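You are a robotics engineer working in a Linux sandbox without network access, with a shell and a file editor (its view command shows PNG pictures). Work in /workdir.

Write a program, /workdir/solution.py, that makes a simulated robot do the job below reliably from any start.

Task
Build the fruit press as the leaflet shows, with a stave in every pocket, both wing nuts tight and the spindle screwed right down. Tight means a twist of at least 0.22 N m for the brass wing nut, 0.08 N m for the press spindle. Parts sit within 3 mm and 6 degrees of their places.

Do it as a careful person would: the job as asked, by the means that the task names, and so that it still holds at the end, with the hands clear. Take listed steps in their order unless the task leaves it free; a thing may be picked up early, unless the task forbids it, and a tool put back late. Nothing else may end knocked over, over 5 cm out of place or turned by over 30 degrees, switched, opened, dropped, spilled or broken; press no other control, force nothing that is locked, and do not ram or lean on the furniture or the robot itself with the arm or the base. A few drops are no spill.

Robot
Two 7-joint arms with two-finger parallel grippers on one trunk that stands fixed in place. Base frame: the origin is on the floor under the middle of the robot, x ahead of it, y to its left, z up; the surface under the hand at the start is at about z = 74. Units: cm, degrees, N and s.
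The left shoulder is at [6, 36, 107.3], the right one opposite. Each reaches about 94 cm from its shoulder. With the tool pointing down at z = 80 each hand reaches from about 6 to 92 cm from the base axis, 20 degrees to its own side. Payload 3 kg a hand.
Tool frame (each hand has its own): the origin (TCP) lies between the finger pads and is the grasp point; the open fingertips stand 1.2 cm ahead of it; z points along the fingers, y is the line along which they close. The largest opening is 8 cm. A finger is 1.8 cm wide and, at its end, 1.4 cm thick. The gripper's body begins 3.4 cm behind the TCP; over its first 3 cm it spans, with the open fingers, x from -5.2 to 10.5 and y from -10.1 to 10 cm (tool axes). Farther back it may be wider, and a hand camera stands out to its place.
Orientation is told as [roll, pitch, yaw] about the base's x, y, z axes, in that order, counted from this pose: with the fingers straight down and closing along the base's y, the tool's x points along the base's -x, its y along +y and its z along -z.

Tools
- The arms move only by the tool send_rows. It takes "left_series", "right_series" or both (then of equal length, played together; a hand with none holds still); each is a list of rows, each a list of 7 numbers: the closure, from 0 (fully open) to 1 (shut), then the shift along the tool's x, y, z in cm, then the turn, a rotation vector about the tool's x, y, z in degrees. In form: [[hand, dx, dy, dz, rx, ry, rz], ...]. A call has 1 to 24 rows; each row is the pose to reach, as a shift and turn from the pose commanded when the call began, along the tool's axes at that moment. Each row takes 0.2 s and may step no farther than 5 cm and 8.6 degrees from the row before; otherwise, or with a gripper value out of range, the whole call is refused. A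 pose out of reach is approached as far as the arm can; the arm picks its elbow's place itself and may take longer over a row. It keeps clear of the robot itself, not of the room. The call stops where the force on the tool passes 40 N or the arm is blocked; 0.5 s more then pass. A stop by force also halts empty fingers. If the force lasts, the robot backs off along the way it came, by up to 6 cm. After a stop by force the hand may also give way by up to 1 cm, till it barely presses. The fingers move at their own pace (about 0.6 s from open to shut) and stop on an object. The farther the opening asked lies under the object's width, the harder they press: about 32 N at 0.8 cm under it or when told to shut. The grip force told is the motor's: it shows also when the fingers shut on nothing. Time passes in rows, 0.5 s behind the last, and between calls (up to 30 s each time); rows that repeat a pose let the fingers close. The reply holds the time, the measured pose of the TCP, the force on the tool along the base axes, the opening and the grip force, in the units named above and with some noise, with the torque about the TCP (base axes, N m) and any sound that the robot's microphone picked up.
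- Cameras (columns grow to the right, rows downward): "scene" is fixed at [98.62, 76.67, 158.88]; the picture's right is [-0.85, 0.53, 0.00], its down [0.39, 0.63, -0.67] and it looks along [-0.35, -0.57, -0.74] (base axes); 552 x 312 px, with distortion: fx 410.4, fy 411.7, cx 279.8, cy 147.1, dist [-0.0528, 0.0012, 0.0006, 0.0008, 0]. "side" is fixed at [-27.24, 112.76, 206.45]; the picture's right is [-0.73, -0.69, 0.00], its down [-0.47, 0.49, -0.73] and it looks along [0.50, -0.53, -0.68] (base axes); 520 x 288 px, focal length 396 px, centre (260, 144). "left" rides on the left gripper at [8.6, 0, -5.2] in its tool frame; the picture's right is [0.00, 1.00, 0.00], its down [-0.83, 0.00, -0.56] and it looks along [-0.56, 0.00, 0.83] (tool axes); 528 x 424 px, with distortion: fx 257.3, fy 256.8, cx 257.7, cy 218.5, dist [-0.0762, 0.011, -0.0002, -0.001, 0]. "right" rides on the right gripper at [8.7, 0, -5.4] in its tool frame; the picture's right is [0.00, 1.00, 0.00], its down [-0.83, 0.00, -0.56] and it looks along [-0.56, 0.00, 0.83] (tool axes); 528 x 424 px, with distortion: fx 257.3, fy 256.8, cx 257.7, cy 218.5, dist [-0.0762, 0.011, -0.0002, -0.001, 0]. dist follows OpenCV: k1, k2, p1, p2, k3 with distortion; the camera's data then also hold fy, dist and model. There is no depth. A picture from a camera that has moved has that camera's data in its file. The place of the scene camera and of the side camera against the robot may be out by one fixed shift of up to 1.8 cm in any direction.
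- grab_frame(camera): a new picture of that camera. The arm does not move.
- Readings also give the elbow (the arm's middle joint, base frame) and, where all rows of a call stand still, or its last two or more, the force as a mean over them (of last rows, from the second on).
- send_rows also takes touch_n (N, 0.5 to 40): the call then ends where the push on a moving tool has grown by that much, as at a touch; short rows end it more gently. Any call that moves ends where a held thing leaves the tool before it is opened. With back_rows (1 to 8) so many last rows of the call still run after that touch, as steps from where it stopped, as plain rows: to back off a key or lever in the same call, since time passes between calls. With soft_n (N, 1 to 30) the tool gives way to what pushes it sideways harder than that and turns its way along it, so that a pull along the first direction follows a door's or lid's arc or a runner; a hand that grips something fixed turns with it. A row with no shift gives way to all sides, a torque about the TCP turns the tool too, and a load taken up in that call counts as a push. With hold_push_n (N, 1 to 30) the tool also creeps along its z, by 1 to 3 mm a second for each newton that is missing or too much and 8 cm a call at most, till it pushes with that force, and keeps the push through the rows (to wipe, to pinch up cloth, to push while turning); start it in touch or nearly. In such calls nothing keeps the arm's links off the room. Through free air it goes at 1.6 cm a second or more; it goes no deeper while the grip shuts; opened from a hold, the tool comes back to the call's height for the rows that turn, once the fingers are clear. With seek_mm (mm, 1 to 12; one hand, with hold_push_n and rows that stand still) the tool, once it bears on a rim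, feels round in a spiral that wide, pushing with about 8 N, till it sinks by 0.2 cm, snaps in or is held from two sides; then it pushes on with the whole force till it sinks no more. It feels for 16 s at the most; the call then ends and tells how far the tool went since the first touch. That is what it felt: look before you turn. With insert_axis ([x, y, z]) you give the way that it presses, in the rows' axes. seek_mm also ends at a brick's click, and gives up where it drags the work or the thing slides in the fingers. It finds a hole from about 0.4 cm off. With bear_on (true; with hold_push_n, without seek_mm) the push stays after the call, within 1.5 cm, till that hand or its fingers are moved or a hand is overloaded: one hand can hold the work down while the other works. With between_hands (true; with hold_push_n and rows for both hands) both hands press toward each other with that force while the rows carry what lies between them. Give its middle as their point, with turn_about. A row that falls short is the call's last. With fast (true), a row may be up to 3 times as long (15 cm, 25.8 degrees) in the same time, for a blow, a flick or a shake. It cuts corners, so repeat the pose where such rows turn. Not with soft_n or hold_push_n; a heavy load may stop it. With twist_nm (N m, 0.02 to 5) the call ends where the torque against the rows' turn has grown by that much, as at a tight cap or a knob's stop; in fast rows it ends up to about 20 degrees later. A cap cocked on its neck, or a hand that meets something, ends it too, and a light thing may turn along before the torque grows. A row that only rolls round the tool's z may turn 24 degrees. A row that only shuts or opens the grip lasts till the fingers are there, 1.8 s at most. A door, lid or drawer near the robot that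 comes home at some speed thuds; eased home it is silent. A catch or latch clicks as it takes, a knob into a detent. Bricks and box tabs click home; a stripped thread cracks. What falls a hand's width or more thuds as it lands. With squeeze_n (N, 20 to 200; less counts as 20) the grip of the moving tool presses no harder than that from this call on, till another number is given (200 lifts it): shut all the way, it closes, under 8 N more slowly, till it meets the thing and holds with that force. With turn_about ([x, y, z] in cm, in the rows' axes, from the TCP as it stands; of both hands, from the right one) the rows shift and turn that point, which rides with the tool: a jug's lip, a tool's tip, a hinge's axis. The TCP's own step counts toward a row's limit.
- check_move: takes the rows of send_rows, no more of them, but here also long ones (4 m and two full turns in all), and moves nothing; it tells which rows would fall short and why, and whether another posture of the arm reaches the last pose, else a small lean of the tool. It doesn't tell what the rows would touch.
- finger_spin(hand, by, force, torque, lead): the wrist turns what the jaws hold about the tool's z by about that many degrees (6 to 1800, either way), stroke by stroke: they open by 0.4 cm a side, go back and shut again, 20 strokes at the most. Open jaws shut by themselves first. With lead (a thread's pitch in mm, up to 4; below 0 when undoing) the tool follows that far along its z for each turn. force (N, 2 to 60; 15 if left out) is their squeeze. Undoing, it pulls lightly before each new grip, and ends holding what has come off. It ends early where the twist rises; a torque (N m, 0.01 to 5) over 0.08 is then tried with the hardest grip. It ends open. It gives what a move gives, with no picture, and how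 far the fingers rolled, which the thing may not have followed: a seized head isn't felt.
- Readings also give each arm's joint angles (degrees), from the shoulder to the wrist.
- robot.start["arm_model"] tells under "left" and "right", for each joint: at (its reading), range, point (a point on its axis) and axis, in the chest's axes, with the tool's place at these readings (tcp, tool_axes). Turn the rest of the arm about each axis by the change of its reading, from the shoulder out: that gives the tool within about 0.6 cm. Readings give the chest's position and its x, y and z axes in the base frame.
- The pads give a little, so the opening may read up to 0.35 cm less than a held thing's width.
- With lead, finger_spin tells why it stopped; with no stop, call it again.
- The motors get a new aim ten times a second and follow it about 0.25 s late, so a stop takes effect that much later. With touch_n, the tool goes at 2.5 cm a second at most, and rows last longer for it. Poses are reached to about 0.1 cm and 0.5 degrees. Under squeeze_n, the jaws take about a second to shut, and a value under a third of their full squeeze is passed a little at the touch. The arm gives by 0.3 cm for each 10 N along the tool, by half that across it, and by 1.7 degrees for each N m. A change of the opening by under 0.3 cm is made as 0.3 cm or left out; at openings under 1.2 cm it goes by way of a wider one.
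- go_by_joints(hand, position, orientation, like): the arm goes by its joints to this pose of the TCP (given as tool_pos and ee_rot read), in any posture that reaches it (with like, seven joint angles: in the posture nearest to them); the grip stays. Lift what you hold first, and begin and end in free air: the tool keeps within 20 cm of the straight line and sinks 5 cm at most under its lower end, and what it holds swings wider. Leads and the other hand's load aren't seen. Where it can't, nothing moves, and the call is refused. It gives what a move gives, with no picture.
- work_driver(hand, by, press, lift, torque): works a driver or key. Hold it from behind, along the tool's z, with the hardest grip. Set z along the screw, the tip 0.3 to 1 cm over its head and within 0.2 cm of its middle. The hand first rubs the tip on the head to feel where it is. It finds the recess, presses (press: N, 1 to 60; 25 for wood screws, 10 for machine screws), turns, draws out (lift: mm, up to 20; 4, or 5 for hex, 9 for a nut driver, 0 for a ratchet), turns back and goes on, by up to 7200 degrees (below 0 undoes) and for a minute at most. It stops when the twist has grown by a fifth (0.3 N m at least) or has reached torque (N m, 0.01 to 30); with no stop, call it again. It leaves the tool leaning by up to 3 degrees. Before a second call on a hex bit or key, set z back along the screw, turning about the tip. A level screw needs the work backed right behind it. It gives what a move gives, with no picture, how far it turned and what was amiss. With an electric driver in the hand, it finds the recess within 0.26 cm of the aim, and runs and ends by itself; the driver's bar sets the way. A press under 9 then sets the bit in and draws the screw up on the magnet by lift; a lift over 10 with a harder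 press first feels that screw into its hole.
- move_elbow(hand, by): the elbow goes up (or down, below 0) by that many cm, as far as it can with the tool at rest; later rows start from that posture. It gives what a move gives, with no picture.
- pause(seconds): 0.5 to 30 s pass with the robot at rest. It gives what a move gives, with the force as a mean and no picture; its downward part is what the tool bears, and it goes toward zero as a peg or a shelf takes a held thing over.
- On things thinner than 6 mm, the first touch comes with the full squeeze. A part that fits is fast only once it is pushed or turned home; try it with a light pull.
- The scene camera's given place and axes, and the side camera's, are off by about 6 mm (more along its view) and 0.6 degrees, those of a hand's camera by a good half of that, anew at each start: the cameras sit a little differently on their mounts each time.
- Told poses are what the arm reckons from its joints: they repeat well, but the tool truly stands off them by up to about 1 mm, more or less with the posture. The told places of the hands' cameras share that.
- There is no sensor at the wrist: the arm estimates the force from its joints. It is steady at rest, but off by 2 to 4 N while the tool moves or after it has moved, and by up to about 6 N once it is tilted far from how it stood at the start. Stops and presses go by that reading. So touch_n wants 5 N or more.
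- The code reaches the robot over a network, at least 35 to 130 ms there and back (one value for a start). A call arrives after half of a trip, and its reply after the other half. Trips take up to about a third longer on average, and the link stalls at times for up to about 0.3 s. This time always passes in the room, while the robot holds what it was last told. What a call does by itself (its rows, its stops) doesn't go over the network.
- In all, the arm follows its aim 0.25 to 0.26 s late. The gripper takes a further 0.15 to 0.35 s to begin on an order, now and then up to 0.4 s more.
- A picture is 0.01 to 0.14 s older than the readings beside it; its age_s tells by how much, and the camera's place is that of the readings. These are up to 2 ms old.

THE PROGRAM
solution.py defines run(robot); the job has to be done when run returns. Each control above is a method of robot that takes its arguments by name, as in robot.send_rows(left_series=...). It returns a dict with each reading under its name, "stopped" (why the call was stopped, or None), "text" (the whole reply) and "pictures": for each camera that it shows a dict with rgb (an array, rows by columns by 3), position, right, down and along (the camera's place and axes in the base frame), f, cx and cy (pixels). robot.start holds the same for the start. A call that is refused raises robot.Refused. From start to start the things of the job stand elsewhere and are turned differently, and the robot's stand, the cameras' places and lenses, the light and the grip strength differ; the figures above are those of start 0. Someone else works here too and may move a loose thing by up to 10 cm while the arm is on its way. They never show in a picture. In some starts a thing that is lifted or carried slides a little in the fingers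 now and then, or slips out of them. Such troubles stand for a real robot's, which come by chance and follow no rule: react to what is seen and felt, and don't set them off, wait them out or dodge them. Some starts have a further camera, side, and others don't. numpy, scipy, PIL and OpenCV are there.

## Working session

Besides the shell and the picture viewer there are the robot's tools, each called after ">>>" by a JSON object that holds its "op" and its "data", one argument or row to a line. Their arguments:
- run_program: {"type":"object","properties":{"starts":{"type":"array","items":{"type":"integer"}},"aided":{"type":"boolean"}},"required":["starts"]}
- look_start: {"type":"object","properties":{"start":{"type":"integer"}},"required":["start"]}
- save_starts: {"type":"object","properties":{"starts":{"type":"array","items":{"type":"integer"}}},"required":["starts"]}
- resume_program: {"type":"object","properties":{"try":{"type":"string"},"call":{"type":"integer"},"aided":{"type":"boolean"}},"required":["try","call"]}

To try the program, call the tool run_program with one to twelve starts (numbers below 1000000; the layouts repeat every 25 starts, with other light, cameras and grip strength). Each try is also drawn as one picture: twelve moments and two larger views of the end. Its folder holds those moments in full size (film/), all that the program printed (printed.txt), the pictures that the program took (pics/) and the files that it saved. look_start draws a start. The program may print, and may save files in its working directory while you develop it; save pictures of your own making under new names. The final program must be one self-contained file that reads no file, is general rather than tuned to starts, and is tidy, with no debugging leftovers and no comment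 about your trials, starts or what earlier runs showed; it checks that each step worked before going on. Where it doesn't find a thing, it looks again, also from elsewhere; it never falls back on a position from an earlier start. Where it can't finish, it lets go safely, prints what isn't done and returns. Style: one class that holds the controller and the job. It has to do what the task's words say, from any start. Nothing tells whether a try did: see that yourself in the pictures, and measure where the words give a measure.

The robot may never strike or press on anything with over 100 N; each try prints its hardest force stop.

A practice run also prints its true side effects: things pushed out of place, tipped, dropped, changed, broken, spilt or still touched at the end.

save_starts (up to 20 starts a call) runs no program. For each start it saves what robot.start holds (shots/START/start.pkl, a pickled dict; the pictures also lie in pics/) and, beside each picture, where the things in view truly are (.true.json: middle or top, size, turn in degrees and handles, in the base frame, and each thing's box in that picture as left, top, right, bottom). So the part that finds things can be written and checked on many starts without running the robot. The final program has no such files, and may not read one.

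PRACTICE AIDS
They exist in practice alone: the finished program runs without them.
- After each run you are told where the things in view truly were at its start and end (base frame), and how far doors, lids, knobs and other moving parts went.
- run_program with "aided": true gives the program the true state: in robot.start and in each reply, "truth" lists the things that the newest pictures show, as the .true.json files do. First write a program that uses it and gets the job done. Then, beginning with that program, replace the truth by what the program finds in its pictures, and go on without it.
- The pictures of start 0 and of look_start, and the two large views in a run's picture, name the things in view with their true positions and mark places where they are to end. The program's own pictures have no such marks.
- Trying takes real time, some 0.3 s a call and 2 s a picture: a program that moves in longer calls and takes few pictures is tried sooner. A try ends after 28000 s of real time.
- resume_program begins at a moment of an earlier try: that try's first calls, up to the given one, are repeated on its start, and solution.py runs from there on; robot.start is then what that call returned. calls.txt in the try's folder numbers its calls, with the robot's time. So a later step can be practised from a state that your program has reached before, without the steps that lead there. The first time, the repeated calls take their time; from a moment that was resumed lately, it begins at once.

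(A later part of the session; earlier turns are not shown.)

```bash
cd /workdir; cat src/1_geometry.py src/2_shapes.py
```

```text
"""Builds the fruit press: pan, drain plate, twelve staves, hoop, pressure plate, beam, wing nuts, spindle.

Lengths are in cm and angles in degrees. A pose is a 4 x 4 matrix. A part's frame has its origin
in the middle of its underside and z up, as it sits in the finished press.
"""
import math
from types import SimpleNamespace

import cv2
import numpy as np
from scipy.ndimage import gaussian_filter1d, median_filter
from scipy.spatial.transform import Rotation

TABLE = 74.0
UP = np.array([0.0, 0.0, 1.0])
TOOL_DOWN = np.diag([-1.0, 1.0, -1.0])


# ---------------------------------------------------------------- poses

def rotation(vector):
    return Rotation.from_rotvec(vector, degrees=True).as_matrix()


def rotvec(matrix):
    return Rotation.from_matrix(matrix[:3, :3]).as_rotvec(degrees=True)


def frame(position=(0, 0, 0), axes=None):
    pose = np.eye(4)
    pose[:3, 3] = position
    if axes is not None:
        pose[:3, :3] = axes
    return pose


def upright(x=0.0, y=0.0, z=0.0, yaw=0.0):
    return frame((x, y, z), rotation(UP * yaw))


def tool_at(position, yaw, pitch=0.0):
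    """Tool pose; the pitch leans it about the closing line, and above 0 it raises the camera."""
    return frame(position, rotation(UP * yaw) @ rotation((0, pitch, 0)) @ TOOL_DOWN)


def raised(pose, height):
    return frame(UP * height) @ pose


def inverse(pose):
    return frame(-pose[:3, 3] @ pose[:3, :3], pose[:3, :3].T)


def transform(pose, points):
    return np.asarray(points, float) @ pose[:3, :3].T + pose[:3, 3]


def nudged(pose, step, axes=np.eye(3)):
    """The pose shifted by step[:3] and turned about its own origin by step[3:6], along the given axes."""
    return frame(pose[:3, 3] + axes @ step[:3], rotation(axes @ step[3:6]) @ pose[:3, :3])


def between(start, end, share):
    return nudged(start, share * np.r_[end[:3, 3] - start[:3, 3], rotvec(end @ inverse(start))])


def heading(angle):
    return np.array([math.cos(math.radians(angle)), math.sin(math.radians(angle)), 0.0])


def bearing(vector):
    return math.degrees(math.atan2(vector[1], vector[0]))


def yaw_of(pose):
    return bearing(pose[:3, 1]) - 90


def lean_of(pose):
    return math.degrees(math.acos(min(1.0, abs(pose[2, 2]))))


def wrapped(angle, period=360):
    return (angle + period / 2) % period - period / 2


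def apart(pose, other):
    return float(np.linalg.norm(pose[:2, 3] - other[:2, 3]))


# ---------------------------------------------------------------- the parts

POST, POST_SHOULDER, POST_TIP = 11.0, 13.2, 15.4
PAN_FLOOR, PAN_RIM, POCKET_RADIUS = 3.0, 4.6, 5.25
STAVE, RACK_FLOOR, RACK_TOP = 9.0, 0.5, 2.3
DRAIN_TOP, PLATE_TOP, HOOP_TOP, BEAM_TOP, BUSH_TOP = 2.6, 5.35, 1.7, 1.4, 2.4
NUT_TOP, BLOCK_TOP, HUB_BOTTOM, SPINDLE_TOP, HUB_RADIUS = 1.12, 4.87, 4.25, 7.15, 1.15
HOOP_LIP = 1.4
HOOP_SEAT = PAN_FLOOR + STAVE - HOOP_LIP
POCKETS = [upright(*POCKET_RADIUS * heading(15 + 30 * k)[:2], PAN_FLOOR, 105 + 30 * k) for k in range(12)]
SLOTS = [upright(5.4 * (i - 1.5), 5.0 * (j - 1), RACK_FLOOR) for j in range(3) for i in range(4)]
SPINDLE_LYING = frame((0, SPINDLE_TOP - 0.65, HUB_RADIUS), rotation((90, 0, 0)))


# An edge is a row of nine numbers: a point, its tangent, and the normal along which the colour fades.

def line(start, end, normal, count, trim=0.2):
    start, end = np.array(start, float), np.array(end, float)
    points = start + np.linspace(trim, 1 - trim, count)[:, None] * (end - start)
    return np.c_[points, np.tile((end - start) / np.linalg.norm(end - start), (count, 1)), np.tile(normal, (count, 1))]


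def circle(radius, z, sign, count, x=0.0):
    outward = np.array([heading(360 * (k + 0.5) / count) for k in range(count)])
    return np.c_[outward * radius + (x, 0, z), np.cross(UP, outward), outward * sign]


def rectangle(dx, dy, z, sign, count_x, count_y, x=0.0):
    sides = [line((x - dx, s * dy, z), (x + dx, s * dy, z), (0, s * sign, 0), count_x, 0.6 / max(count_x, 1)) for s in (1, -1)]
    ends = [line((x + s * dx, -dy, z), (x + s * dx, dy, z), (s * sign, 0, 0), count_y, 0.6 / count_y) for s in (1, -1)]
    return np.vstack(sides + ends)


def placed(pose, edges):
    return np.c_[transform(pose, edges[:, :3]), edges[:, 3:6] @ pose[:3, :3].T, edges[:, 6:] @ pose[:3, :3].T]


def corners(dx, dy, z):
    return [(sx * dx, sy * dy, z) for sx in (1, -1) for sy in (1, -1)]


def outline(vertices, eye, spacing=0.45, shortest=0.5):
    """The silhouette of a convex body as it is seen from the eye."""
    vertices = np.array(vertices, float)
    middle = vertices.mean(0)
    local = (vertices - eye) @ np.linalg.svd((middle - eye)[None])[2].T
    ring = vertices[cv2.convexHull(np.float32(local[:, 1:] / local[:, :1]), returnPoints=False).ravel()]
    edges = []
    for start, end in zip(ring, np.roll(ring, 1, 0)):
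        normal, length = np.cross(end - start, start - eye), np.linalg.norm(end - start)
        if length > shortest:
            count = max(2, round(length / spacing))
            edges.append(line(start, end, normal / np.linalg.norm(normal) * np.sign(normal @ (start - middle)), count, 0.6 / count))
    return np.vstack(edges)


WING = [(0.75, 0.2), (1.4, 0.55), (1.7, 1.1), (1.7, 2.04), (1.25, 2.04), (0.75, NUT_TOP)]
STAVE_CORNERS = corners(0.95, 0.3, 0) + corners(1.1, 0.45, 0.25) + corners(1.1, 0.45, STAVE - 0.25) + corners(0.95, 0.3, STAVE)


def flanks(radius, bottom, top, eye, count):
    """The two straight sides of an upright cylinder as it is seen from the eye."""
    spread = math.degrees(math.acos(min(1.0, radius / max(np.linalg.norm(eye[:2]), 1e-6))))
    sides = [heading(bearing(eye) + s * spread) for s in (1, -1)]
    return np.vstack([line(radius * n + UP * bottom, radius * n + UP * top, n, count, 0.1) for n in sides])


def facing(edges, eye, sign=1):
    return edges[sign * ((eye - edges[:, :3]) * edges[:, 6:]).sum(1) > 0]


def pan_edges(empty):
    """The sharp edges of the pan's rim and of the pockets that are still empty."""
    z = PAN_RIM - PAN_FLOOR
    pocket = np.vstack([rectangle(1.12, 0.47, z, -1, 4, 2)] + [line((-1.1, y, z), (1.1, y, z), (0, y, 0), 3) for y in (0.81, -0.86)])
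    return np.vstack([placed(POCKETS[k], pocket) for k in empty] + [circle(7.18, PAN_RIM - 0.41, -1, 48)])


def post_edges(eye, bare):
    """The sides of the posts and, while they are bare, their shoulders and studs."""
    def post(eye):
        top = [facing(circle(0.89, POST_SHOULDER, 1, 16), eye), flanks(0.385, POST_SHOULDER + 0.8, POST_TIP - 0.3, eye, 3),
               facing(circle(0.3, POST_TIP, 1, 8), eye, -1)]
        return np.vstack([flanks(0.89, 5, POST_SHOULDER - 0.4, eye, 10)] + top * bare)
    return np.vstack([placed(upright(x), post(eye - (x, 0, 0))) for x in (POST, -POST)])


def edges_of(kind, eye):
    """The edges that a part shows to an eye in its own frame, with the colour channel that shows each set."""
    if kind == "pan":
        rim, arms = circle(7.58, PAN_RIM - 0.45, 1, 72), rectangle(12.7, 1.85, 2.5, 1, 30, 5)
        return [(facing(np.vstack([rim[abs(rim[:, 1]) > 2.2], arms[abs(arms[:, 0]) > 8.3]]), eye, -1), "red")]
    if kind == "drain":
        return [(circle(4.35, 0.4, 1, 48), "any"), (facing(circle(1.75, DRAIN_TOP, 1, 32), eye), "grey")]
    if kind == "plate":
        far = facing(circle(4.52, 1.28, 1, 60), eye, -1)
        far = far[abs(far[:, :3] @ heading(bearing(eye) + 90)) > 2.2]
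        return [(np.vstack([far, facing(circle(4.52, 0.08, 1, 60), eye)]), "yellow"), (circle(1.18, PLATE_TOP - 0.05, 1, 20), "any")]
    if kind == "hoop":
        outer = np.vstack([facing(circle(6.35, HOOP_TOP, 1, 72), eye, -1), facing(circle(6.35, 0, 1, 72), eye)])
        lip = facing(circle(4.88, HOOP_LIP, -1, 60), eye)
        inner = np.vstack([facing(circle(4.88, HOOP_TOP, -1, 60), eye, -1), lip[((eye - lip[:, :3]) * lip[:, 6:]).sum(1) < 0.6 * (eye[2] - HOOP_LIP)]])
        lugs = np.vstack([outline(np.add(corners(1, 0.97, 0.3) + corners(1, 0.97, HOOP_TOP), (x, 0, 0)), eye, 0.25) for x in (7.25, -7.25)])
        return [(np.vstack([outer[abs(outer[:, 1]) > 1.5], inner, lugs[abs(lugs[:, 0]) > 7]]), "red")]
    if kind == "beam":
        far, near = facing(rectangle(12.6, 1.6, BEAM_TOP, 1, 36, 5), eye, -1), facing(rectangle(12.6, 1.6, 0, 1, 36, 5), eye)
        return [(np.vstack([far[abs(far[:, 0]) > 3], near]), "red"),
                (np.vstack([circle(0.46, BEAM_TOP, -1, 8, x) for x in (POST, -POST)]), "R"),
                (np.vstack([circle(1.5, BUSH_TOP, 1, 28), circle(0.88, BUSH_TOP, -1, 16)]), "any")]
    if kind == "nut":
        body = np.vstack([facing(circle(0.87, 0, 1, 24), eye), facing(circle(0.74, NUT_TOP, 1, 24), eye, -1)])
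        wings = np.vstack([outline([(s * x, y, z) for x, z in WING for y in (0.19, -0.19)], eye, 0.25, 0.3) for s in (1, -1)])
        return [(circle(0.42, NUT_TOP, -1, 14), "R"), (np.vstack([body[abs(body[:, 1]) > 0.4], wings[abs(wings[:, 0]) > 0.95]]), "yellow")]
    if kind == "block":
        return [(rectangle(0.8, 0.8, BLOCK_TOP, -1, 5, 5), "R"), (rectangle(3.2, 3.2, BLOCK_TOP, 1, 8, 8), "any")]
    if kind == "stave":
        return [(outline(STAVE_CORNERS, eye), "yellow"), (facing(rectangle(0.95, 0.3, STAVE, 1, 0, 4), eye), "any")]
    if kind == "rack":
        return [(outline(corners(10.35, 6.47, 0) + corners(10.35, 6.47, RACK_TOP), eye, 0.25), "dark")]
    if kind == "spindle":
        handle = outline(corners(3.9, 0.6, SPINDLE_TOP - 1.25) + corners(3.9, 0.6, SPINDLE_TOP - 0.05), eye)
        body = [flanks(HUB_RADIUS, HUB_BOTTOM, SPINDLE_TOP - 1.4, eye, 4), flanks(0.55, 0.2, 2.0, eye, 5),
                flanks(0.62, 2.0, HUB_BOTTOM - 0.3, eye, 4)]
        return [(handle[abs(handle[:, 0]) > 1.5], "dark"), (np.vstack(body), "any")]
    raise KeyError(kind)


def pattern_of(kind, x, y):
    """A part from above as layers: height over the table, colour class, where that is and where it is not."""
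    r, ax, ay = np.hypot(x, y), abs(x), abs(y)
    if kind == "pan":
        arms, spout = (ax > 8) & (ax < 12.5) & (ay < 1.6), (ax < 0.9) & (y > 7.8) & (y < 9.8)
        return [(4.2, "red", r < 7.3, (r > 8.6) & (r < 10) & (ay > 3) & (ax > 2)),
                (2.6, "red", arms, (ax > 9.5) & (ax < 12.5) & (ay > 2.6) & (ay < 4)),
                (3.8, "red", spout, spout[::-1, ::-1])]
    if kind == "hoop":
        lugs = (ax > 6.8) & (ax < 8.2) & (ay < 0.9)
        return [(1.4, "red", (r > 4.9) & (r < 6.3), (r < 3.8) | (r > 7.3) & (r < 8.3) & (ay > 2)),
                (1.4, "red", lugs, (ax > 7.2) & (ax < 8.4) & (ay > 1.7) & (ay < 3))]
    if kind == "beam":
        return [(1.3, "red", (ax > 2) & (ax < 12.3) & (ay < 1.4), (ax < 15) & (ay < 3.6) & ((ax > 13.3) | (ay > 2.5))),
                (2.5, "yellow", (r > 0.9) & (r < 1.5), (r > 2.3) & (r < 3.3))]
    if kind == "plate":
        return [(1.3, "yellow", (r > 2) & (r < 4.4), (r > 5.4) & (r < 6.4))]
    if kind == "drain":
        return [(0.4, "steel", (r > 1.8) & (r < 4.3), (r > 5) & (r < 6.2))]
    if kind == "nut":
        return [(1.5, "yellow", (r < 0.8) | (ax < 1.7) & (ay < 0.3), (r < 3.4) & ((r > 2.5) | (ay > 1.4)))]
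    if kind == "block":
        square = np.maximum(ax, ay)
        return [(BLOCK_TOP, "warm", (square > 1.2) & (square < 3.1), (square > 4.6) & (square < 5.6)),
                (BLOCK_TOP, "hole", square < 0.7, (square > 1.2) & (square < 2.4))]
    if kind == "rack":
        tops = (abs(wrapped(x - 2.7, 5.4)) < 1.1) & (abs(wrapped(y, 5.0)) < 0.45) & (ax < 10) & (ay < 7)
        return [(RACK_TOP, "warm", (ax < 10.2) & (ay < 6.4), (ax < 12.6) & (ay < 8.8) & ((ax > 11.2) | (ay > 7.4))),
                (RACK_FLOOR + STAVE, "yellow", tops, (ax < 13) & (ay < 9) & ~tops)]
    if kind == "leaflet":
        return [(0.5, "steel", (x > 0.5) & (x < 2) & (ay < 20.5), (x > -3) & (x < -1) & (ay < 20.5) | (x > 0) & (x < 2) & (ay > 22) & (ay < 25))]
    handle = (ax > 1.4) & (ax < 3.8) & (ay < 0.55)
    if kind == "lying spindle":
        return [(1.4, "black", handle, (ax < 0.9) & (y > -0.5) & (y < 2) | (ax > 1.9) & (ax < 3.8) & (y > 1.4) & (y < 2.6)),
                (1.4, "steel", (ax < 0.9) & (y > -0.5) & (y < 2) | (ax < 0.5) & (y > 2) & (y < 6.3),
                 (ax > 1.8) & (ax < 3) & (y > -0.5) & (y < 6.3))]
    if kind == "standing spindle":
        return [(SPINDLE_TOP, "black", handle, (r < 1) | (ax < 3.8) & (ay > 1.5) & (ay < 2.5)),
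                (SPINDLE_TOP, "steel", r < 1.1, (r > 1.7) & (r < 2.7))]
    raise KeyError(kind)


SYMMETRY = {"pan": 360, "hoop": 180, "beam": 180, "plate": 0, "drain": 0, "nut": 180, "block": 90, "rack": 180,
            "lying spindle": 360, "standing spindle": 180}


def box_points(low, high, spacing=0.18):
    grid = np.stack(np.meshgrid(*[np.linspace(a, b, math.ceil((b - a) / spacing) + 1) for a, b in zip(low, high)]), -1).reshape(-1, 3)
    return grid[(np.isclose(grid, low) | np.isclose(grid, high)).any(1)]


def tube_points(inner, outer, bottom, top, x=0.0, spacing=0.18):
    def ring(radius, z):
        angles = np.linspace(0, 2 * np.pi, math.ceil(2 * np.pi * radius / spacing) + 2)
        return np.c_[x + radius * np.cos(angles), radius * np.sin(angles), np.full(len(angles), z)]
    return np.vstack([ring(r, z) for r in np.linspace(inner, outer, math.ceil((outer - inner) / spacing) + 1) for z in (bottom, top)]
                     + [ring(outer, z) for z in np.arange(bottom, top, spacing)])


SOLIDS = {name: np.vstack(pieces) for name, pieces in {
    "pan": [tube_points(4.45, 7.6, 0, PAN_RIM), tube_points(0, 4.45, 0, PAN_FLOOR), box_points((-1, 7, 2), (1, 10.1, 4)),
            box_points((-12.8, -1.9, 0), (12.8, 1.9, 2.6))]
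    + [tube_points(0, r, 2.6, top, x) for x in (POST, -POST) for r, top in ((0.9, POST_SHOULDER), (0.4, POST_TIP))],
    "drain": [tube_points(0, 4.35, 0, 0.4), tube_points(0, 1.8, 0, DRAIN_TOP)],
    "plate": [tube_points(0, 4.55, 0, 1.4), tube_points(0, 1.2, 0, PLATE_TOP)],
    "hoop": [tube_points(4.85, 6.4, 0, HOOP_TOP)] + [box_points((x - 1, -1, 0), (x + 1, 1, HOOP_TOP)) for x in (7.35, -7.35)],
    "beam": [box_points((-12.5, -1.6, 0), (12.5, 1.6, BEAM_TOP)), tube_points(0, 1.5, 0, BUSH_TOP)],
    "nut": [tube_points(0, 0.87, 0, NUT_TOP), box_points((-1.72, -0.2, 0.5), (1.72, 0.2, 2.05))],
    "block": [box_points((-3.2, -3.2, 0), (3.2, 3.2, BLOCK_TOP))],
    "rack": [box_points((-10.4, -6.6, 0), (10.4, 6.6, RACK_TOP))],
    "stave": [box_points((-1.1, -0.45, 0), (1.1, 0.45, STAVE))],
    "spindle": [tube_points(0, 0.62, 0, HUB_BOTTOM), tube_points(0, HUB_RADIUS, HUB_BOTTOM, SPINDLE_TOP),
                box_points((-3.9, -0.6, SPINDLE_TOP - 1.25), (3.9, 0.6, SPINDLE_TOP))],
    "leaflet": [np.array([(x, y, min(1.8 * x, 28)) for x in np.arange(0, 18, 0.18) for y in np.arange(-21.5, 21.5, 0.18)])],
}.items()}
```

```bash
cd /workdir; cat src/3_vision.py src/4_room.py
```

```text
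# ---------------------------------------------------------------- pictures

CAMERA = np.array([8.6, 0.0, -5.2])
CAMERA_AXIS = np.array([-0.56, 0.0, 0.83])
CELL = 0.25


def finger_boxes(gap):
    """The fingers in the tool frame, as pairs of corners; the one at -y is the mirror image."""
    return [((-0.9, gap / 2, back), (0.9, gap / 2 + thickness, ahead))
            for back, ahead, thickness in ((-0.8, 1.2, 1.5), (-2.1, -0.8, 2.2), (-3.4, -2.1, 2.9))]


def make_view(picture, lens, tool, gap):
    """A hand camera's picture; the lens holds what has been learnt about that camera."""
    u, _, vt = np.linalg.svd(np.array([picture["right"], picture["down"], picture["along"]], float).T)
    view = SimpleNamespace(rgb=picture["rgb"].astype(np.float32), lens=lens, tool=tool, cache={},
                           told=frame(picture["position"], u @ vt),
                           focal=np.array([picture["f"], picture.get("fy", picture["f"])]),
                           centre=np.array([picture["cx"], picture["cy"]]),
                           distortion=np.array(picture.get("dist", np.zeros(5)), float))
    view.open = np.ones(view.rgb.shape[:2], np.uint8)
    view.open[:3] = view.open[-28:] = view.open[:, :3] = view.open[:, -3:] = 0
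    for low, high in finger_boxes(gap):
        for side in (1, -1):
            corners = [(x, side * y, z) for x in (low[0], high[0]) for y in (low[1], high[1]) for z in (low[2], high[2])]
            hull = cv2.convexHull(project(view, transform(tool, corners)).astype(np.int32))
            cv2.fillConvexPoly(view.open, hull, 0)
            cv2.polylines(view.open, [hull], True, 0, 7)
    return view


def camera_pose(view, mount=None):
    mount = view.lens.mount if mount is None else mount
    return view.told @ frame(mount[:3], rotation(mount[3:6]))


def project(view, points, mount=None):
    camera = camera_pose(view, mount)
    local = (points - camera[:3, 3]) @ camera[:3, :3]
    x, y = np.moveaxis(np.clip(local[..., :2] / np.maximum(local[..., 2:], 0.5), -2, 2), -1, 0)
    k1, k2, p1, p2, k3 = view.distortion
    r2 = x * x + y * y
    radial = 1 + r2 * (k1 + r2 * (k2 + r2 * k3))
    bent = np.stack([x * radial + 2 * p1 * x * y + p2 * (r2 + 2 * x * x),
                     y * radial + 2 * p2 * x * y + p1 * (r2 + 2 * y * y)], -1)
    return bent * view.focal + view.centre


def sample(image, pixels, method=cv2.INTER_LINEAR):
    pixels = pixels.astype(np.float32)
    return cv2.remap(image, pixels[..., 0], pixels[..., 1], method, borderMode=cv2.BORDER_REPLICATE)


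def in_sight(view, pixels):
    u, v = np.moveaxis(np.rint(pixels).astype(int), -1, 0)
    return view.open[v.clip(0, view.open.shape[0] - 1), u.clip(0, view.open.shape[1] - 1)] > 0


def channel(view, name):
    """A picture's brightness in one colour, for finding edges."""
    if name not in view.cache:
        weights = {"R": (1, 0, 0), "G": (0, 1, 0), "red": (0.8, -1.1, 0),
                   "yellow": (0.3, 0.7, -1), "grey": (0.4, 0.3, 0.3), "any": (0.4, 0.3, 0.3), "dark": (-0.4, -0.3, -0.3)}
        view.cache[name] = view.rgb @ np.float32(weights[name])
    return view.cache[name]


def hues(view):
    logs = np.log(cv2.GaussianBlur(view.rgb, (0, 0), 0.6) + 8)
    return np.dstack([logs[..., 0] - logs[..., 1], logs[..., 1] - logs[..., 2]]), logs.mean(2)


def colour_class(view, name):
    """How much each pixel belongs to a class of colours, from 0 to 1."""
    if "classes" not in view.cache:
        def ramp(value, width):
            return np.clip(value / width, 0, 1).astype(np.float32)
        hue, light = hues(view)
        a, b = np.moveaxis(hue - view.lens.table_hue, -1, 0)
        around = median_filter(cv2.resize(light, None, fx=0.125, fy=0.125, interpolation=cv2.INTER_AREA), 11)
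        contrast = light - cv2.resize(around, light.shape[::-1])
        red, plain = ramp(a - b - 0.12, 0.25), 1 - ramp(abs(a + b) - 0.22, 0.15)
        view.cache["classes"] = {
            "red": red, "yellow": ramp(b - 0.22, 0.2) * ramp(b - a, 0.12), "warm": ramp(a + b - 0.22, 0.2) * (1 - red),
            "steel": ramp(contrast - 0.02, 0.2) * plain, "black": ramp(-contrast - 0.2, 0.4) * plain,
            "hole": ramp(cv2.GaussianBlur(light, (0, 0), 6) - light - 0.1, 0.4)}
    return view.cache["classes"][name]


def plan_view(views, xs, ys, height, name):
    """One class of colours on a level plane, merged from all pictures that show it."""
    points = np.stack([*np.meshgrid(xs, ys, indexing="ij"), np.full((len(xs), len(ys)), TABLE + height)], -1)
    total, weights = 0, 1e-12
    for view in views:
        pixels = project(view, points)
        weight = in_sight(view, pixels) / ((points - view.told[:3, 3]) ** 2).sum(-1) ** 2
        total, weights = total + weight * sample(colour_class(view, name), pixels), weights + weight
    return (total / weights).astype(np.float32)


def detect(views, kind, region, count=1, allowed=None, yaws=None):
    """The best matches (score, pose) of a part on the table, within the region (x0, x1, y0, y1) and where allowed."""
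    size = {"pan": 13.5, "beam": 15.5, "rack": 16, "hoop": 9, "leaflet": 25}.get(kind, 7)
    xs, ys = (np.arange(low - size, high + size, CELL) for low, high in (region[:2], region[2:]))
    half = round(size / CELL)
    u, v = np.meshgrid(*[np.arange(-half, half + 1) * CELL] * 2, indexing="ij")
    planes = [plan_view(views, xs, ys, height, name) for height, name, _, _ in pattern_of(kind, u, v)]
    best, best_yaw = -np.inf, 0
    for yaw in np.arange(0, max(SYMMETRY[kind], 1), 4 if size > 10 else 7.5) if yaws is None else yaws:
        c, s = heading(yaw)[:2]
        layers = pattern_of(kind, c * u + s * v, c * v - s * u)
        score = sum(cv2.matchTemplate(plane, (inside / inside.sum() - outside / outside.sum()).astype(np.float32), cv2.TM_CCORR)
                    for plane, (_, _, inside, outside) in zip(planes, layers)) / len(layers)
        best_yaw, best = np.where(score > best, yaw, best_yaw), np.maximum(best, score)
    xs, ys, matches = xs[half:-half], ys[half:-half], []
    if allowed is not None:
        best[~allowed(np.stack(np.meshgrid(xs, ys, indexing="ij"), -1))] = -np.inf
    for _ in range(count):
        i, j = np.unravel_index(best.argmax(), best.shape)
        matches.append((float(best[i, j]), upright(xs[i], ys[j], TABLE, best_yaw[i, j])))
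        best[np.hypot(xs[:, None] - xs[i], ys - ys[j]) < 3] = -np.inf
    return matches


def find_edges(view, edges, name, reach, mount):
    """Looks along each edge's normal for the nearest strong step: its pixel, the normal, whether there is one."""
    pixels = project(view, edges[:, :3], mount)
    along = project(view, edges[:, :3] + 0.02 * edges[:, 3:6], mount) - pixels
    along /= np.linalg.norm(along, axis=1)[:, None] + 1e-9
    normal = np.c_[-along[:, 1], along[:, 0]]
    normal *= np.where(((project(view, edges[:, :3] + 0.02 * edges[:, 6:], mount) - pixels) * normal).sum(1) < 0, -1, 1)[:, None]
    steps = np.arange(-reach - 2, reach + 2.01, 0.25)
    track = pixels[:, None] + steps[:, None] * normal[:, None]
    profile = sum(sample(channel(view, name), track + k * along[:, None], cv2.INTER_CUBIC) for k in (-1, 0, 1)) / 3
    slope = -4 * gaussian_filter1d(profile, 2.0, axis=1, order=1)
    if name == "any":
        slope = abs(slope)
    peak = (slope >= np.roll(slope, 1, 1)) & (slope >= np.roll(slope, -1, 1)) & (abs(steps) <= reach)
    row, at = np.arange(len(edges)), np.where(peak, slope * np.exp(-0.5 * (steps / reach) ** 2), -1).argmax(1).clip(1, len(steps) - 2)
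    before, top, after = slope[row, at - 1], slope[row, at], slope[row, at + 1]
    offset = steps[at] + 0.125 * (before - after) / np.minimum(before - 2 * top + after, -1e-6)
    return pixels + offset[:, None] * normal, normal, peak[row, at] & (top > 2.0)


def depth_map(view, points):
    """How far the nearest of the points is in each patch of 4 x 4 pixels and its neighbours."""
    depth = np.full((view.rgb.shape[0] // 4 + 2, view.rgb.shape[1] // 4 + 2), 999, np.float32)
    ahead = (points - view.told[:3, 3]) @ view.told[:3, 2] > 2
    np.minimum.at(depth, patches(view, points[ahead]), np.linalg.norm(points[ahead] - view.told[:3, 3], axis=1))
    return cv2.erode(depth, np.ones((3, 3)))


def patches(view, points):
    u, v = (project(view, points) // 4).astype(int).T + 1
    return v.clip(0, view.rgb.shape[0] // 4 + 1), u.clip(0, view.rgb.shape[1] // 4 + 1)


def fit(views, shape, pose, spread, reaches=(4, 3, 2, 1.5), axes=np.eye(3), cover=None, mount_spread=None):
    """Fits a pose to the edges in the views; returns it, the share of its edges that were found, and the mount.

    shape(eye) gives the edges, spread how far each of the six freedoms (along the axes) is likely to be off,
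    cover the points of things that may hide it. With mount_spread the camera's mount is fitted as well.
    """
    sigma = np.r_[spread, [] if mount_spread is None else mount_spread]
    free = np.flatnonzero(sigma)
    state = np.r_[np.zeros(6), [] if mount_spread is None else views[0].lens.mount]
    depths = [None if cover is None else depth_map(view, cover) for view in views]

    def mount_of(values):
        return None if mount_spread is None else values[6:]

    def misses(values):
        moved = nudged(pose, values, axes)
        return np.concatenate([((project(view, transform(moved, points), mount_of(values)) - pixels) * normals).sum(1)
                               for view, points, pixels, normals in found])

    for reach in reaches:
        now, found, expected = nudged(pose, state, axes), [], 0
        for view, depth in zip(views, depths):
            eye = camera_pose(view, mount_of(state))[:3, 3]
            for local, name in shape(transform(inverse(now), eye)):
                edges = placed(now, local)
                shown = in_sight(view, project(view, edges[:, :3], mount_of(state)))
                if depth is not None:
                    shown &= np.linalg.norm(edges[:, :3] - view.told[:3, 3], axis=1) < depth[patches(view, edges[:, :3])] + 1.8
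                if shown.any():
                    pixels, normals, good = find_edges(view, edges[shown], name, reach, mount_of(state))
                    found.append((view, local[shown][good, :3], pixels[good], normals[good]))
                    expected += shown.sum()
        if sum(len(points) for _, points, _, _ in found) < 8:
            return pose, 0.0, mount_of(state)
        for _ in range(3):
            miss = misses(state)
            slopes = np.stack([(misses(state + 1e-4 * np.eye(len(state))[k]) - miss) / 1e-4 for k in free], 1)
            weight, stiffness = 1 / (1 + (4 * miss / reach) ** 2), (0.35 / sigma[free]) ** 2
            state[free] -= np.linalg.solve(slopes.T @ (slopes * weight[:, None]) + np.diag(stiffness),
                                           slopes.T @ (miss * weight) + stiffness * state[free])
    return nudged(pose, state, axes), float((abs(misses(state)) < 0.6 * reaches[-1]).sum() / expected), mount_of(state)


def table_front(views):
    """The x of the table's near edge, before which the tiled floor shows."""
    xs = np.arange(25, 75, CELL)
    floor = np.median(plan_view(views, xs, np.arange(-35, 35, 1.0), 0, "warm"), axis=1) > 0.4
    return xs[np.cumsum(np.where(floor, 1.0, -1.0) * (np.cumsum(floor) > 0)).argmax()]


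def table_hue(views):
    """The table's colour as a camera shows it."""
    points = np.array([(x, y, TABLE) for x in range(60, 85) for y in range(-55, 55, 2)])
    pixels = [project(view, points) for view in views]
    return np.median(np.vstack([sample(hues(view)[0], at[None])[0][in_sight(view, at)] for view, at in zip(views, pixels)]), axis=0)


# ---------------------------------------------------------------- room for the hands

SHOULDERS = {"left": np.array([6.0, 36.0, 107.3]), "right": np.array([6.0, -36.0, 107.3])}
WRIST_MIDDLE, WRIST_RANGE = {"left": -45.0, "right": 45.0}, 152.0
WRIST_REACH = 71.3
MAP_CORNER, MAP_CELL, MAP_SHAPE = np.array([10.0, -95.0]), 0.2, (600, 950)
HAND = np.vstack([box_points((-2, -10.1, -5), (2, 10.1, -3.4), 0.55), box_points((-3.2, -10.1, -10), (3.2, 10.1, -5), 0.8),
                  box_points((-5.2, -3, -8), (-3.2, 3, -4.2), 0.7), box_points((3, -2.3, -9), (8.5, 2.3, -5), 0.7),
                  box_points((8.5, -2.3, -8), (10.6, 2.3, -4), 0.6), box_points((-4, -9.5, -16), (4, 9.5, -10), 0.8),
                  tube_points(4.8, 4.8, -26, -10, spacing=0.8)])


def cells(points):
    index = np.rint((points[..., :2] - MAP_CORNER) / MAP_CELL).astype(int)
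    return index[..., 0].clip(0, MAP_SHAPE[0] - 1), index[..., 1].clip(0, MAP_SHAPE[1] - 1)


def terrain_of(things):
    """Maps of the table: the things' heights with a slim and with a wide margin, and the distance to the nearest."""
    height = np.zeros(MAP_SHAPE, np.float32)
    for thing in things:
        points = transform(thing.pose, SOLIDS[thing.kind])
        np.maximum.at(height, cells(points), points[:, 2])
    slim, wide = (cv2.dilate(height, cv2.getStructuringElement(cv2.MORPH_ELLIPSE, (n, n))) for n in (3, 15))
    return SimpleNamespace(slim=np.maximum(slim, TABLE), wide=wide,
                           distance=cv2.distanceTransform(np.uint8(slim == 0), cv2.DIST_L2, 5) * MAP_CELL)


def wrist_of(hand, tool):
    """Where the wrist stands for a tool pose, and how far its last joint is from the middle of its range."""
    along = tool[:3, 2]
    flange = tool[:3, 3] - 20.7 * along
    outward = flange - SHOULDERS[hand]
    outward -= along * (outward @ along)
    outward /= np.linalg.norm(outward)
    roll = math.degrees(math.atan2(np.cross(outward, tool[:3, 0]) @ along, -outward @ tool[:3, 0]))
    return flange - 8.8 * outward, wrapped(roll - WRIST_MIDDLE[hand])


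def slack(hand, tool):
    """How much farther the arm could stretch at a tool pose; below 0 where it can't take the pose."""
    wrist, roll = wrist_of(hand, tool)
    stretch = np.linalg.norm(wrist - SHOULDERS[hand])
    return WRIST_REACH - stretch if abs(roll) < WRIST_RANGE and stretch > 24 else -99.0


def arm_points(hand, tool, gap, cache={}):
    """Points on the fingers, the hand and the underside of the wrist and forearm."""
    key = round(gap, 1)
    if key not in cache:
        finger = np.vstack([box_points(low, high, 0.45) for low, high in finger_boxes(key)])
        cache[key] = np.vstack([finger, finger * (1, -1, 1), HAND])
    wrist = wrist_of(hand, tool)[0]
    back = (SHOULDERS[hand] - wrist) / np.linalg.norm(SHOULDERS[hand] - wrist)
    along, across = (grid.reshape(-1, 1) for grid in np.meshgrid(np.arange(-4, 25.0), np.arange(-8, 9.0)))
    return np.vstack([transform(tool, cache[key]), wrist + along * back + across * np.cross(UP, back) - 5 * UP])


def awkwardness(hand, tool, gap, terrain):
    """A cost for putting the hand there from above: high when stretched or close to things, infinite when it can't."""
    spare = slack(hand, tool)
    if spare < 0:
        return math.inf
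    points = arm_points(hand, tool, gap)
    at = cells(points)
    if (points[:, 2] - terrain.slim[at]).min() < 0.12:
        return math.inf
    near = (points[:, 2] - terrain.wide[at] < 0.6).sum()
    return 0.25 * max(0.0, 4 - spare) + 0.4 * math.log1p(near) + 0.5 * (wrist_of(hand, tool)[1] / WRIST_RANGE) ** 2


def grasps_of(kind):
    """The ways to hold a part: the tool's pose in its frame, the width held, the opening to come with, and a cost."""
    def leaning(position, yaws, pitches, width, opening, cost=0.0):
        return [SimpleNamespace(tool=tool_at(position, yaw, pitch), width=width, opening=opening, cost=cost + abs(pitch) / 15)
                for yaw in yaws for pitch in pitches]
    around, both = range(0, 360, 15), (0, 180)
    if kind == "pan":
        return leaning((0, 0, PAN_RIM + 0.05), range(45, 360, 90), (0, 10, 20, 30, -10, -20), 3.2, 3.2)
    if kind == "drain":
        return leaning((0, 0, 2.1), around, (0, 12, 22, 30, 36, -12), 3.56, 5.6)
    if kind == "plate":
        return leaning((0, 0, 4.9), around, (0, 12, 22, 32, 42, 48, -12), 2.4, 4.8)
    if kind == "hoop":
        return [grasp for x in (7.55, -7.55) for yaw in both
                for grasp in leaning((x, 0, 1.5), (yaw,), (0, 12, 22, 32, -12), 2.0, 3.8, 0.0 if (x > 0) == (yaw == 0) else 1.5)]
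    if kind == "beam":
        return leaning((0, 0, 1.7), both, (0, 12, 22, 32, 42, -12), 3.2, 5.4)
    if kind == "stave":
        return leaning((0, 0, STAVE - 0.3), both, (0,), 0.9, 3.4)
    if kind == "nut":
        return leaning((0, 0, 1.45), both, (0,), 1.7, 3.2)
    raise KeyError(kind)
```

```bash
cd /workdir; cat src/5_arms.py src/6_eyes.py
```

```text
class PressBuilder:
    """Moves the arms, keeps track of the things on the table and does the job.

    A step that finds that something went wrong raises RuntimeError; it is then tried again from a new look.
    """

    def __init__(self, robot):
        self.robot, self.reading = robot, robot.start
        self.aim = {hand: self.tool(hand) for hand in SHOULDERS}
        self.opening = {hand: 8.0 for hand in SHOULDERS}
        self.lens = {hand: SimpleNamespace(mount=np.zeros(6), table_hue=None) for hand in SHOULDERS}
        self.things = {}
        self.load = None
        self.front = None
        self.pan_hand = None

    # ------------------------------------------------------------ arms

    def tool(self, hand):
        axes = Rotation.from_euler("xyz", self.reading[hand + "_ee_rot"], degrees=True).as_matrix()
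        return frame(self.reading[hand + "_tool_pos"], axes @ TOOL_DOWN)

    def gap(self, hand):
        return self.reading[hand + "_finger_gap"]

    def send(self, hand, steps, **options):
        """One call of rows, given as poses in the frame of the present aim; returns why it stopped."""
        rows = [[1 - self.opening[hand] / 8, *step[:3, 3].tolist(), *rotvec(step).tolist()] for step in steps]
        self.reading = self.robot.send_rows(**{hand + "_series": rows}, **options)
        return self.reading["stopped"] or ("out of reach" if "out of reach" in self.reading["text"] else None)

    def follow(self, hand, poses, free=True, **options):
        """Takes the tool through closely spaced poses; returns why it stopped early, or None.

        In free air half of the error that remains is taken into the aim, so that the next move makes up for it.
        """
        while poses:
            start = self.aim[hand]
            steps = [inverse(start) @ pose for pose in poses[:24]]
            count = next((k for k, step in enumerate(steps) if np.linalg.norm(rotvec(step)) > 100), len(steps))
            stopped = self.send(hand, steps[:count], **options)
            reached, poses = poses[count - 1], poses[count:]
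            if not stopped:
                self.aim[hand] = between(reached, self.tool(hand), 0.5) if free else reached
            elif "touch_n" in options and apart(start, reached) < 0.2:
                self.aim[hand] = raised(reached, self.tool(hand)[2, 3] - reached[2, 3])
            else:
                self.aim[hand] = self.tool(hand)
            self.check_load(hand)
            if stopped:
                return stopped
        return None

    def check_load(self, hand):
        if self.load and self.load.hand == hand and self.gap(hand) < self.load.gap - 0.35:
            name, self.load = self.load.name, None
            self.things[name].pose = None
            raise RuntimeError(f"the {name} slipped out of the fingers")

    def path(self, hand, start, end, step=4.4):
        """Poses from start to end along a straight line, turning the way round that the wrist allows."""
        def wrist_yaw(pose):
            natural = bearing(pose[:3, 3] - SHOULDERS[hand]) + WRIST_MIDDLE[hand] + wrist_of(hand, pose)[1]
            return natural + wrapped(yaw_of(pose) - natural)
        first, last = wrist_yaw(start), wrist_yaw(end)
        level = [frame(pose[:3, 3], rotation(-UP * yaw) @ pose[:3, :3]) for pose, yaw in ((start, first), (end, last))]
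        turn = math.hypot(last - first, np.linalg.norm(rotvec(level[1] @ inverse(level[0]))))
        count = max(1, math.ceil(np.linalg.norm(end[:3, 3] - start[:3, 3]) / step), math.ceil(turn / 7))
        return [nudged(between(*level, share), np.r_[0, 0, 0, UP * (first + share * (last - first))])
                for share in np.arange(1, count + 1) / count]

    def move(self, hand, pose, step=4.4, **options):
        return self.follow(hand, self.path(hand, self.aim[hand], pose, step), **options)

    def settle(self, hand, pose, lever=0.0, within=0.045):
        """Goes to a nearby pose and corrects till a point that far ahead of the TCP is where it should be."""
        for _ in range(4):
            if self.move(hand, pose):
                raise RuntimeError("the hand was stopped on its way")
            miss = transform(self.tool(hand), UP * lever) - transform(pose, UP * lever)
            if np.linalg.norm(miss[:2]) < within:
                break

    def lower(self, hand, pose, force=8, step=0.25):
        """Goes straight down towards the pose till it touches; returns how far above it the tool stands."""
        self.move(hand, pose, step, free=False, touch_n=force)
        return self.tool(hand)[2, 3] - pose[2, 3]

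    def grip(self, hand, opening):
        self.opening[hand] = min(opening, 8.0)
        self.send(hand, [np.eye(4)])
        return self.gap(hand)

    def headroom(self, hand, tool, terrain):
        """How far the hand and its load are above everything near them."""
        points = arm_points(hand, tool, max(self.opening[hand], self.gap(hand)))
        if self.load and self.load.hand == hand:
            points = np.vstack([points, transform(tool @ self.load.hold, SOLIDS[self.things[self.load.name].kind][::7])])
        return (points[:, 2] - np.maximum(terrain.wide[cells(points)], TABLE)).min()

    def travel(self, hand, goal):
        """Up, across above everything on the way, and down to the goal."""
        self.park("left" if hand == "right" else "right")
        self.go(hand, goal)

    def go(self, hand, goal):
        terrain = self.terrain()
        for _ in range(3):
            start = self.aim[hand]
            stops = [start, goal]
            if apart(start, goal) > 6 and lean_of(start) > 5 and slack(hand, tool_at(start[:3, 3], yaw_of(start))) < 1:
                stops.insert(1, self.drawn_in(hand, start))
            if apart(start, goal) > 6 and lean_of(goal) > 5 and slack(hand, tool_at(goal[:3, 3], yaw_of(goal))) < 1:
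                stops.insert(-1, self.drawn_in(hand, goal))
            way = [start] + [pose for a, b in zip(stops, stops[1:]) for pose in self.path(hand, a, b)]
            needed = max(pose[2, 3] + 2.0 - self.headroom(hand, pose, terrain) for pose in way)
            way = [raised(pose, max(0.0, needed - pose[2, 3])) for pose in way]
            across = [pose for a, b in zip(way, way[1:]) for pose in self.path(hand, a, b, 4.6)]
            poses = self.path(hand, start, way[0]) + way[:1] + across + way[-1:] + self.path(hand, way[-1], goal)
            stopped = self.follow(hand, poses)
            if not stopped:
                return
            if stopped != "out of reach":
                break
        raise RuntimeError(f"the {hand} hand was stopped on its way: {stopped}")

    @staticmethod
    def drawn_in(hand, pose):
        """The pose brought near enough to the shoulder to stand the tool upright."""
        outward = (pose[:3, 3] - SHOULDERS[hand]) * (1, 1, 0)
        return tool_at(pose[:3, 3] - outward * max(0.0, 1 - 76 / np.linalg.norm(outward)), yaw_of(pose))

    def park(self, hand):
        rest = tool_at((40, SHOULDERS[hand][1] * 1.35, 103), 0)
        if apart(self.aim[hand], rest) > 1:
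            self.go(hand, rest)

    # ------------------------------------------------------------ eyes

    def known(self, *without):
        """The things whose place is known, apart from the one in the hand and those named."""
        return [thing for name, thing in self.things.items()
                if thing.pose is not None and name not in without and not (self.load and self.load.name == name)]

    def terrain(self, *without):
        return terrain_of(self.known(*without))

    def cover(self, near, *without):
        """Points on whatever may hide something near a pose from a camera."""
        points = [transform(thing.pose, SOLIDS[thing.kind]) for thing in self.known("leaflet", *without) if apart(thing.pose, near) < 24]
        if self.load and self.load.name not in without:
            points.append(transform(self.tool(self.load.hand) @ self.load.hold, SOLIDS[self.things[self.load.name].kind]))
        return np.vstack(points) if points else None

    def look(self, hand):
        self.send(hand, [np.eye(4)])
        self.check_load(hand)
        picture = self.robot.grab_frame(camera=hand)["pictures"][hand]
        return make_view(picture, self.lens[hand], self.tool(hand), self.gap(hand))

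    def look_at(self, hand, point, distance=24.0, turn=0.0, aside=0.0, pitches=(12, 0, -10, -20, -30)):
        """A picture of a point from the side that is turned so far from the shoulder's; None if the arm can't get there."""
        terrain = self.terrain()
        for pitch in pitches:
            tool = tool_at(point, bearing(point - SHOULDERS[hand]) + turn, pitch)
            tool = tool @ frame((0, aside, 0) - CAMERA - distance * CAMERA_AXIS)
            tool = raised(tool, max(0.0, 2.0 - self.headroom(hand, tool, terrain)))
            if slack(hand, tool) > 0.5:
                self.travel(hand, tool)
                return self.look(hand)
        return None

    def overview(self, sway=0.0):
        """Two pictures of the table from each hand; the sway moves the places that they are taken from."""
        views = []
        for hand, side in (("right", -1), ("left", 1)):
            for camera, pitch in (((50 + sway, side * (20 - sway), 120 - sway), 14), ((62 - sway, side * (42 + sway), 116), 8)):
                self.travel(hand, tool_at(camera, 0, pitch) @ frame(-CAMERA))
                views.append(self.look(hand))
            if self.lens[hand].table_hue is None:
                self.lens[hand].table_hue = table_hue(views[-2:])
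        return views

    def note(self, name, kind, pose, carrier=None):
        self.things[name] = SimpleNamespace(kind=kind, pose=pose, carrier=carrier)

    def fitted(self, name):
        return self.things[name].carrier == "pan"

    def riders(self, name):
        return [thing for thing in self.things.values() if thing.carrier == name]

    def shift(self, name, pose):
        """Notes a new pose of a thing and of all that stands in it."""
        for thing in self.riders(name):
            thing.pose = pose @ inverse(self.things[name].pose) @ thing.pose
        self.things[name].pose = pose

    def recognise(self, views):
        """Finds every thing on the table in the overview, the large ones first so that they can't be taken for small ones."""
        self.front, self.things = table_front(views), {}
        region = (self.front + 1, 103, -72, 68)
        for kind, room in (("pan", 0), ("leaflet", 0), ("beam", 1), ("hoop", 4), ("rack", 5), ("plate", 3), ("block", 2.5),
                           ("drain", 3.5), ("nut", 1), ("lying spindle", 0.1)):
            distance = self.terrain().distance
            if kind == "leaflet":
                matches = detect(views, kind, (self.things["pan"].pose[0, 3] + 8, 115, -30, 45), yaws=np.arange(-14, 15, 2))
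            else:
                matches = detect(views, kind, region, 2, lambda at: distance[cells(at)] >= room)
            pose = matches[0][1]
            if kind == "nut":
                self.note("first nut", kind, pose)
                self.note("second nut", kind, matches[1][1])
            elif kind == "lying spindle":
                self.note("spindle", "spindle", pose @ SPINDLE_LYING)
            else:
                self.note(kind, kind, pose)
            if kind == "rack":
                pose = upright(*pose[:3, 3], 90 + wrapped(yaw_of(pose) - 90, 180))
                self.things["rack"].pose = pose
                for k, slot in enumerate(SLOTS):
                    self.note(f"stave {k + 1}", "stave", pose @ slot, "rack")

    def empty_pockets(self):
        filled = [thing.pose for thing in self.riders("pan") if thing.kind == "stave"]
        return [k for k in range(12) if all(apart(self.things["pan"].pose @ POCKETS[k], pose) > 1 for pose in filled)]

    def fit_pan(self, views, mount_spread=None):
        """Measures the pan where it was last seen; tells whether it is there."""
        pan, spread, empty = self.things["pan"].pose, (1, 1, 0, 0, 0, 4), self.empty_pockets()
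        cover = self.cover(pan, "pan")

        def shape(eye):
            sharp = [(pan_edges(empty), "R"), (post_edges(eye, not self.fitted("beam")), "any")]
            return sharp if len(empty) > 6 else sharp + edges_of("pan", eye)
        for rough in (False, True) if mount_spread is None else (True,):
            pose = pan
            if rough:
                pose, _, mount = fit(views, lambda eye: edges_of("pan", eye), pan, spread, (16, 11, 7, 4, 3), cover=cover, mount_spread=mount_spread)
                if mount_spread is not None:
                    views[0].lens.mount = mount
            pose, share, mount = fit(views, shape, pose, spread, (3, 2.5, 2, 1.5), cover=cover, mount_spread=mount_spread)
            if share > 0.6:
                self.shift("pan", pose)
                if mount_spread is not None:
                    views[0].lens.mount = mount
                return True
        return False

    def calibrate(self, hand):
        """Finds how the hand's camera sits on its mount, from pictures of the pan taken all round."""
        middle, way = transform(self.things["pan"].pose, UP * PAN_RIM), np.sign(WRIST_MIDDLE[hand])
        views = [self.look_at(hand, middle, distance, way * turn, aside, pitches)
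                 for turn, distance, aside, pitches in ((-85, 24, 0, (12, 0)), (0, 23, 10, (0, -10, -20)), (0, 27, -10, (0, -10, -20)),
                                                        (85, 24, 0, (12, 0)), (170, 23, 9, (15, 25)), (170, 26, -9, (25, 15)))]
        views = [view for view in views if view]
        if len(views) < 3 or not self.fit_pan(views, (0.5, 0.5, 0.7, 0.5, 0.5, 0.5)):
            raise RuntimeError("the pan is not where it was seen")

    def measure(self, name, views, reaches=(12, 8, 5, 3, 2, 1.5)):
        """Measures a thing on the table where it was last seen; tells whether it is there."""
        thing = self.things[name]
        slots = [inverse(thing.pose) @ stave.pose for stave in self.riders(name) if stave.kind == "stave"]

        def shape(eye):
            staves = [placed(slot, outline(STAVE_CORNERS, transform(inverse(slot), eye))) for slot in slots]
            return edges_of(thing.kind, eye) + [(edges[edges[:, 2] > RACK_TOP + 0.5], "yellow") for edges in staves]
        turn = 0 if thing.kind in ("drain", "plate") else 8
        pose, share, _ = fit(views, shape, thing.pose, (1, 1, 0, 0, 0, turn), reaches, cover=self.cover(thing.pose, name))
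        if share > 0.55:
            self.shift(name, pose)
        return share > 0.55

    def measure_load(self, view):
        """Measures how the part sits in the fingers; tells whether it was seen."""
        load = self.load
        kind, hold = self.things[load.name].kind, load.hold

        def shape(eye):
            return [(placed(hold, edges), name) for edges, name in edges_of(kind, transform(inverse(hold), eye))]
        pose, share, _ = max((fit([view], shape, view.tool, (0.3, 0.08, 0.12, 0.5, 3, 0.7), reaches, view.tool[:3, :3])
                              for reaches in ((7, 5, 3, 2), (18, 13, 9, 7, 5, 3, 2))), key=lambda result: result[1])
        if share > 0.55:
            load.hold = inverse(view.tool) @ pose @ hold
        return share > 0.55
```

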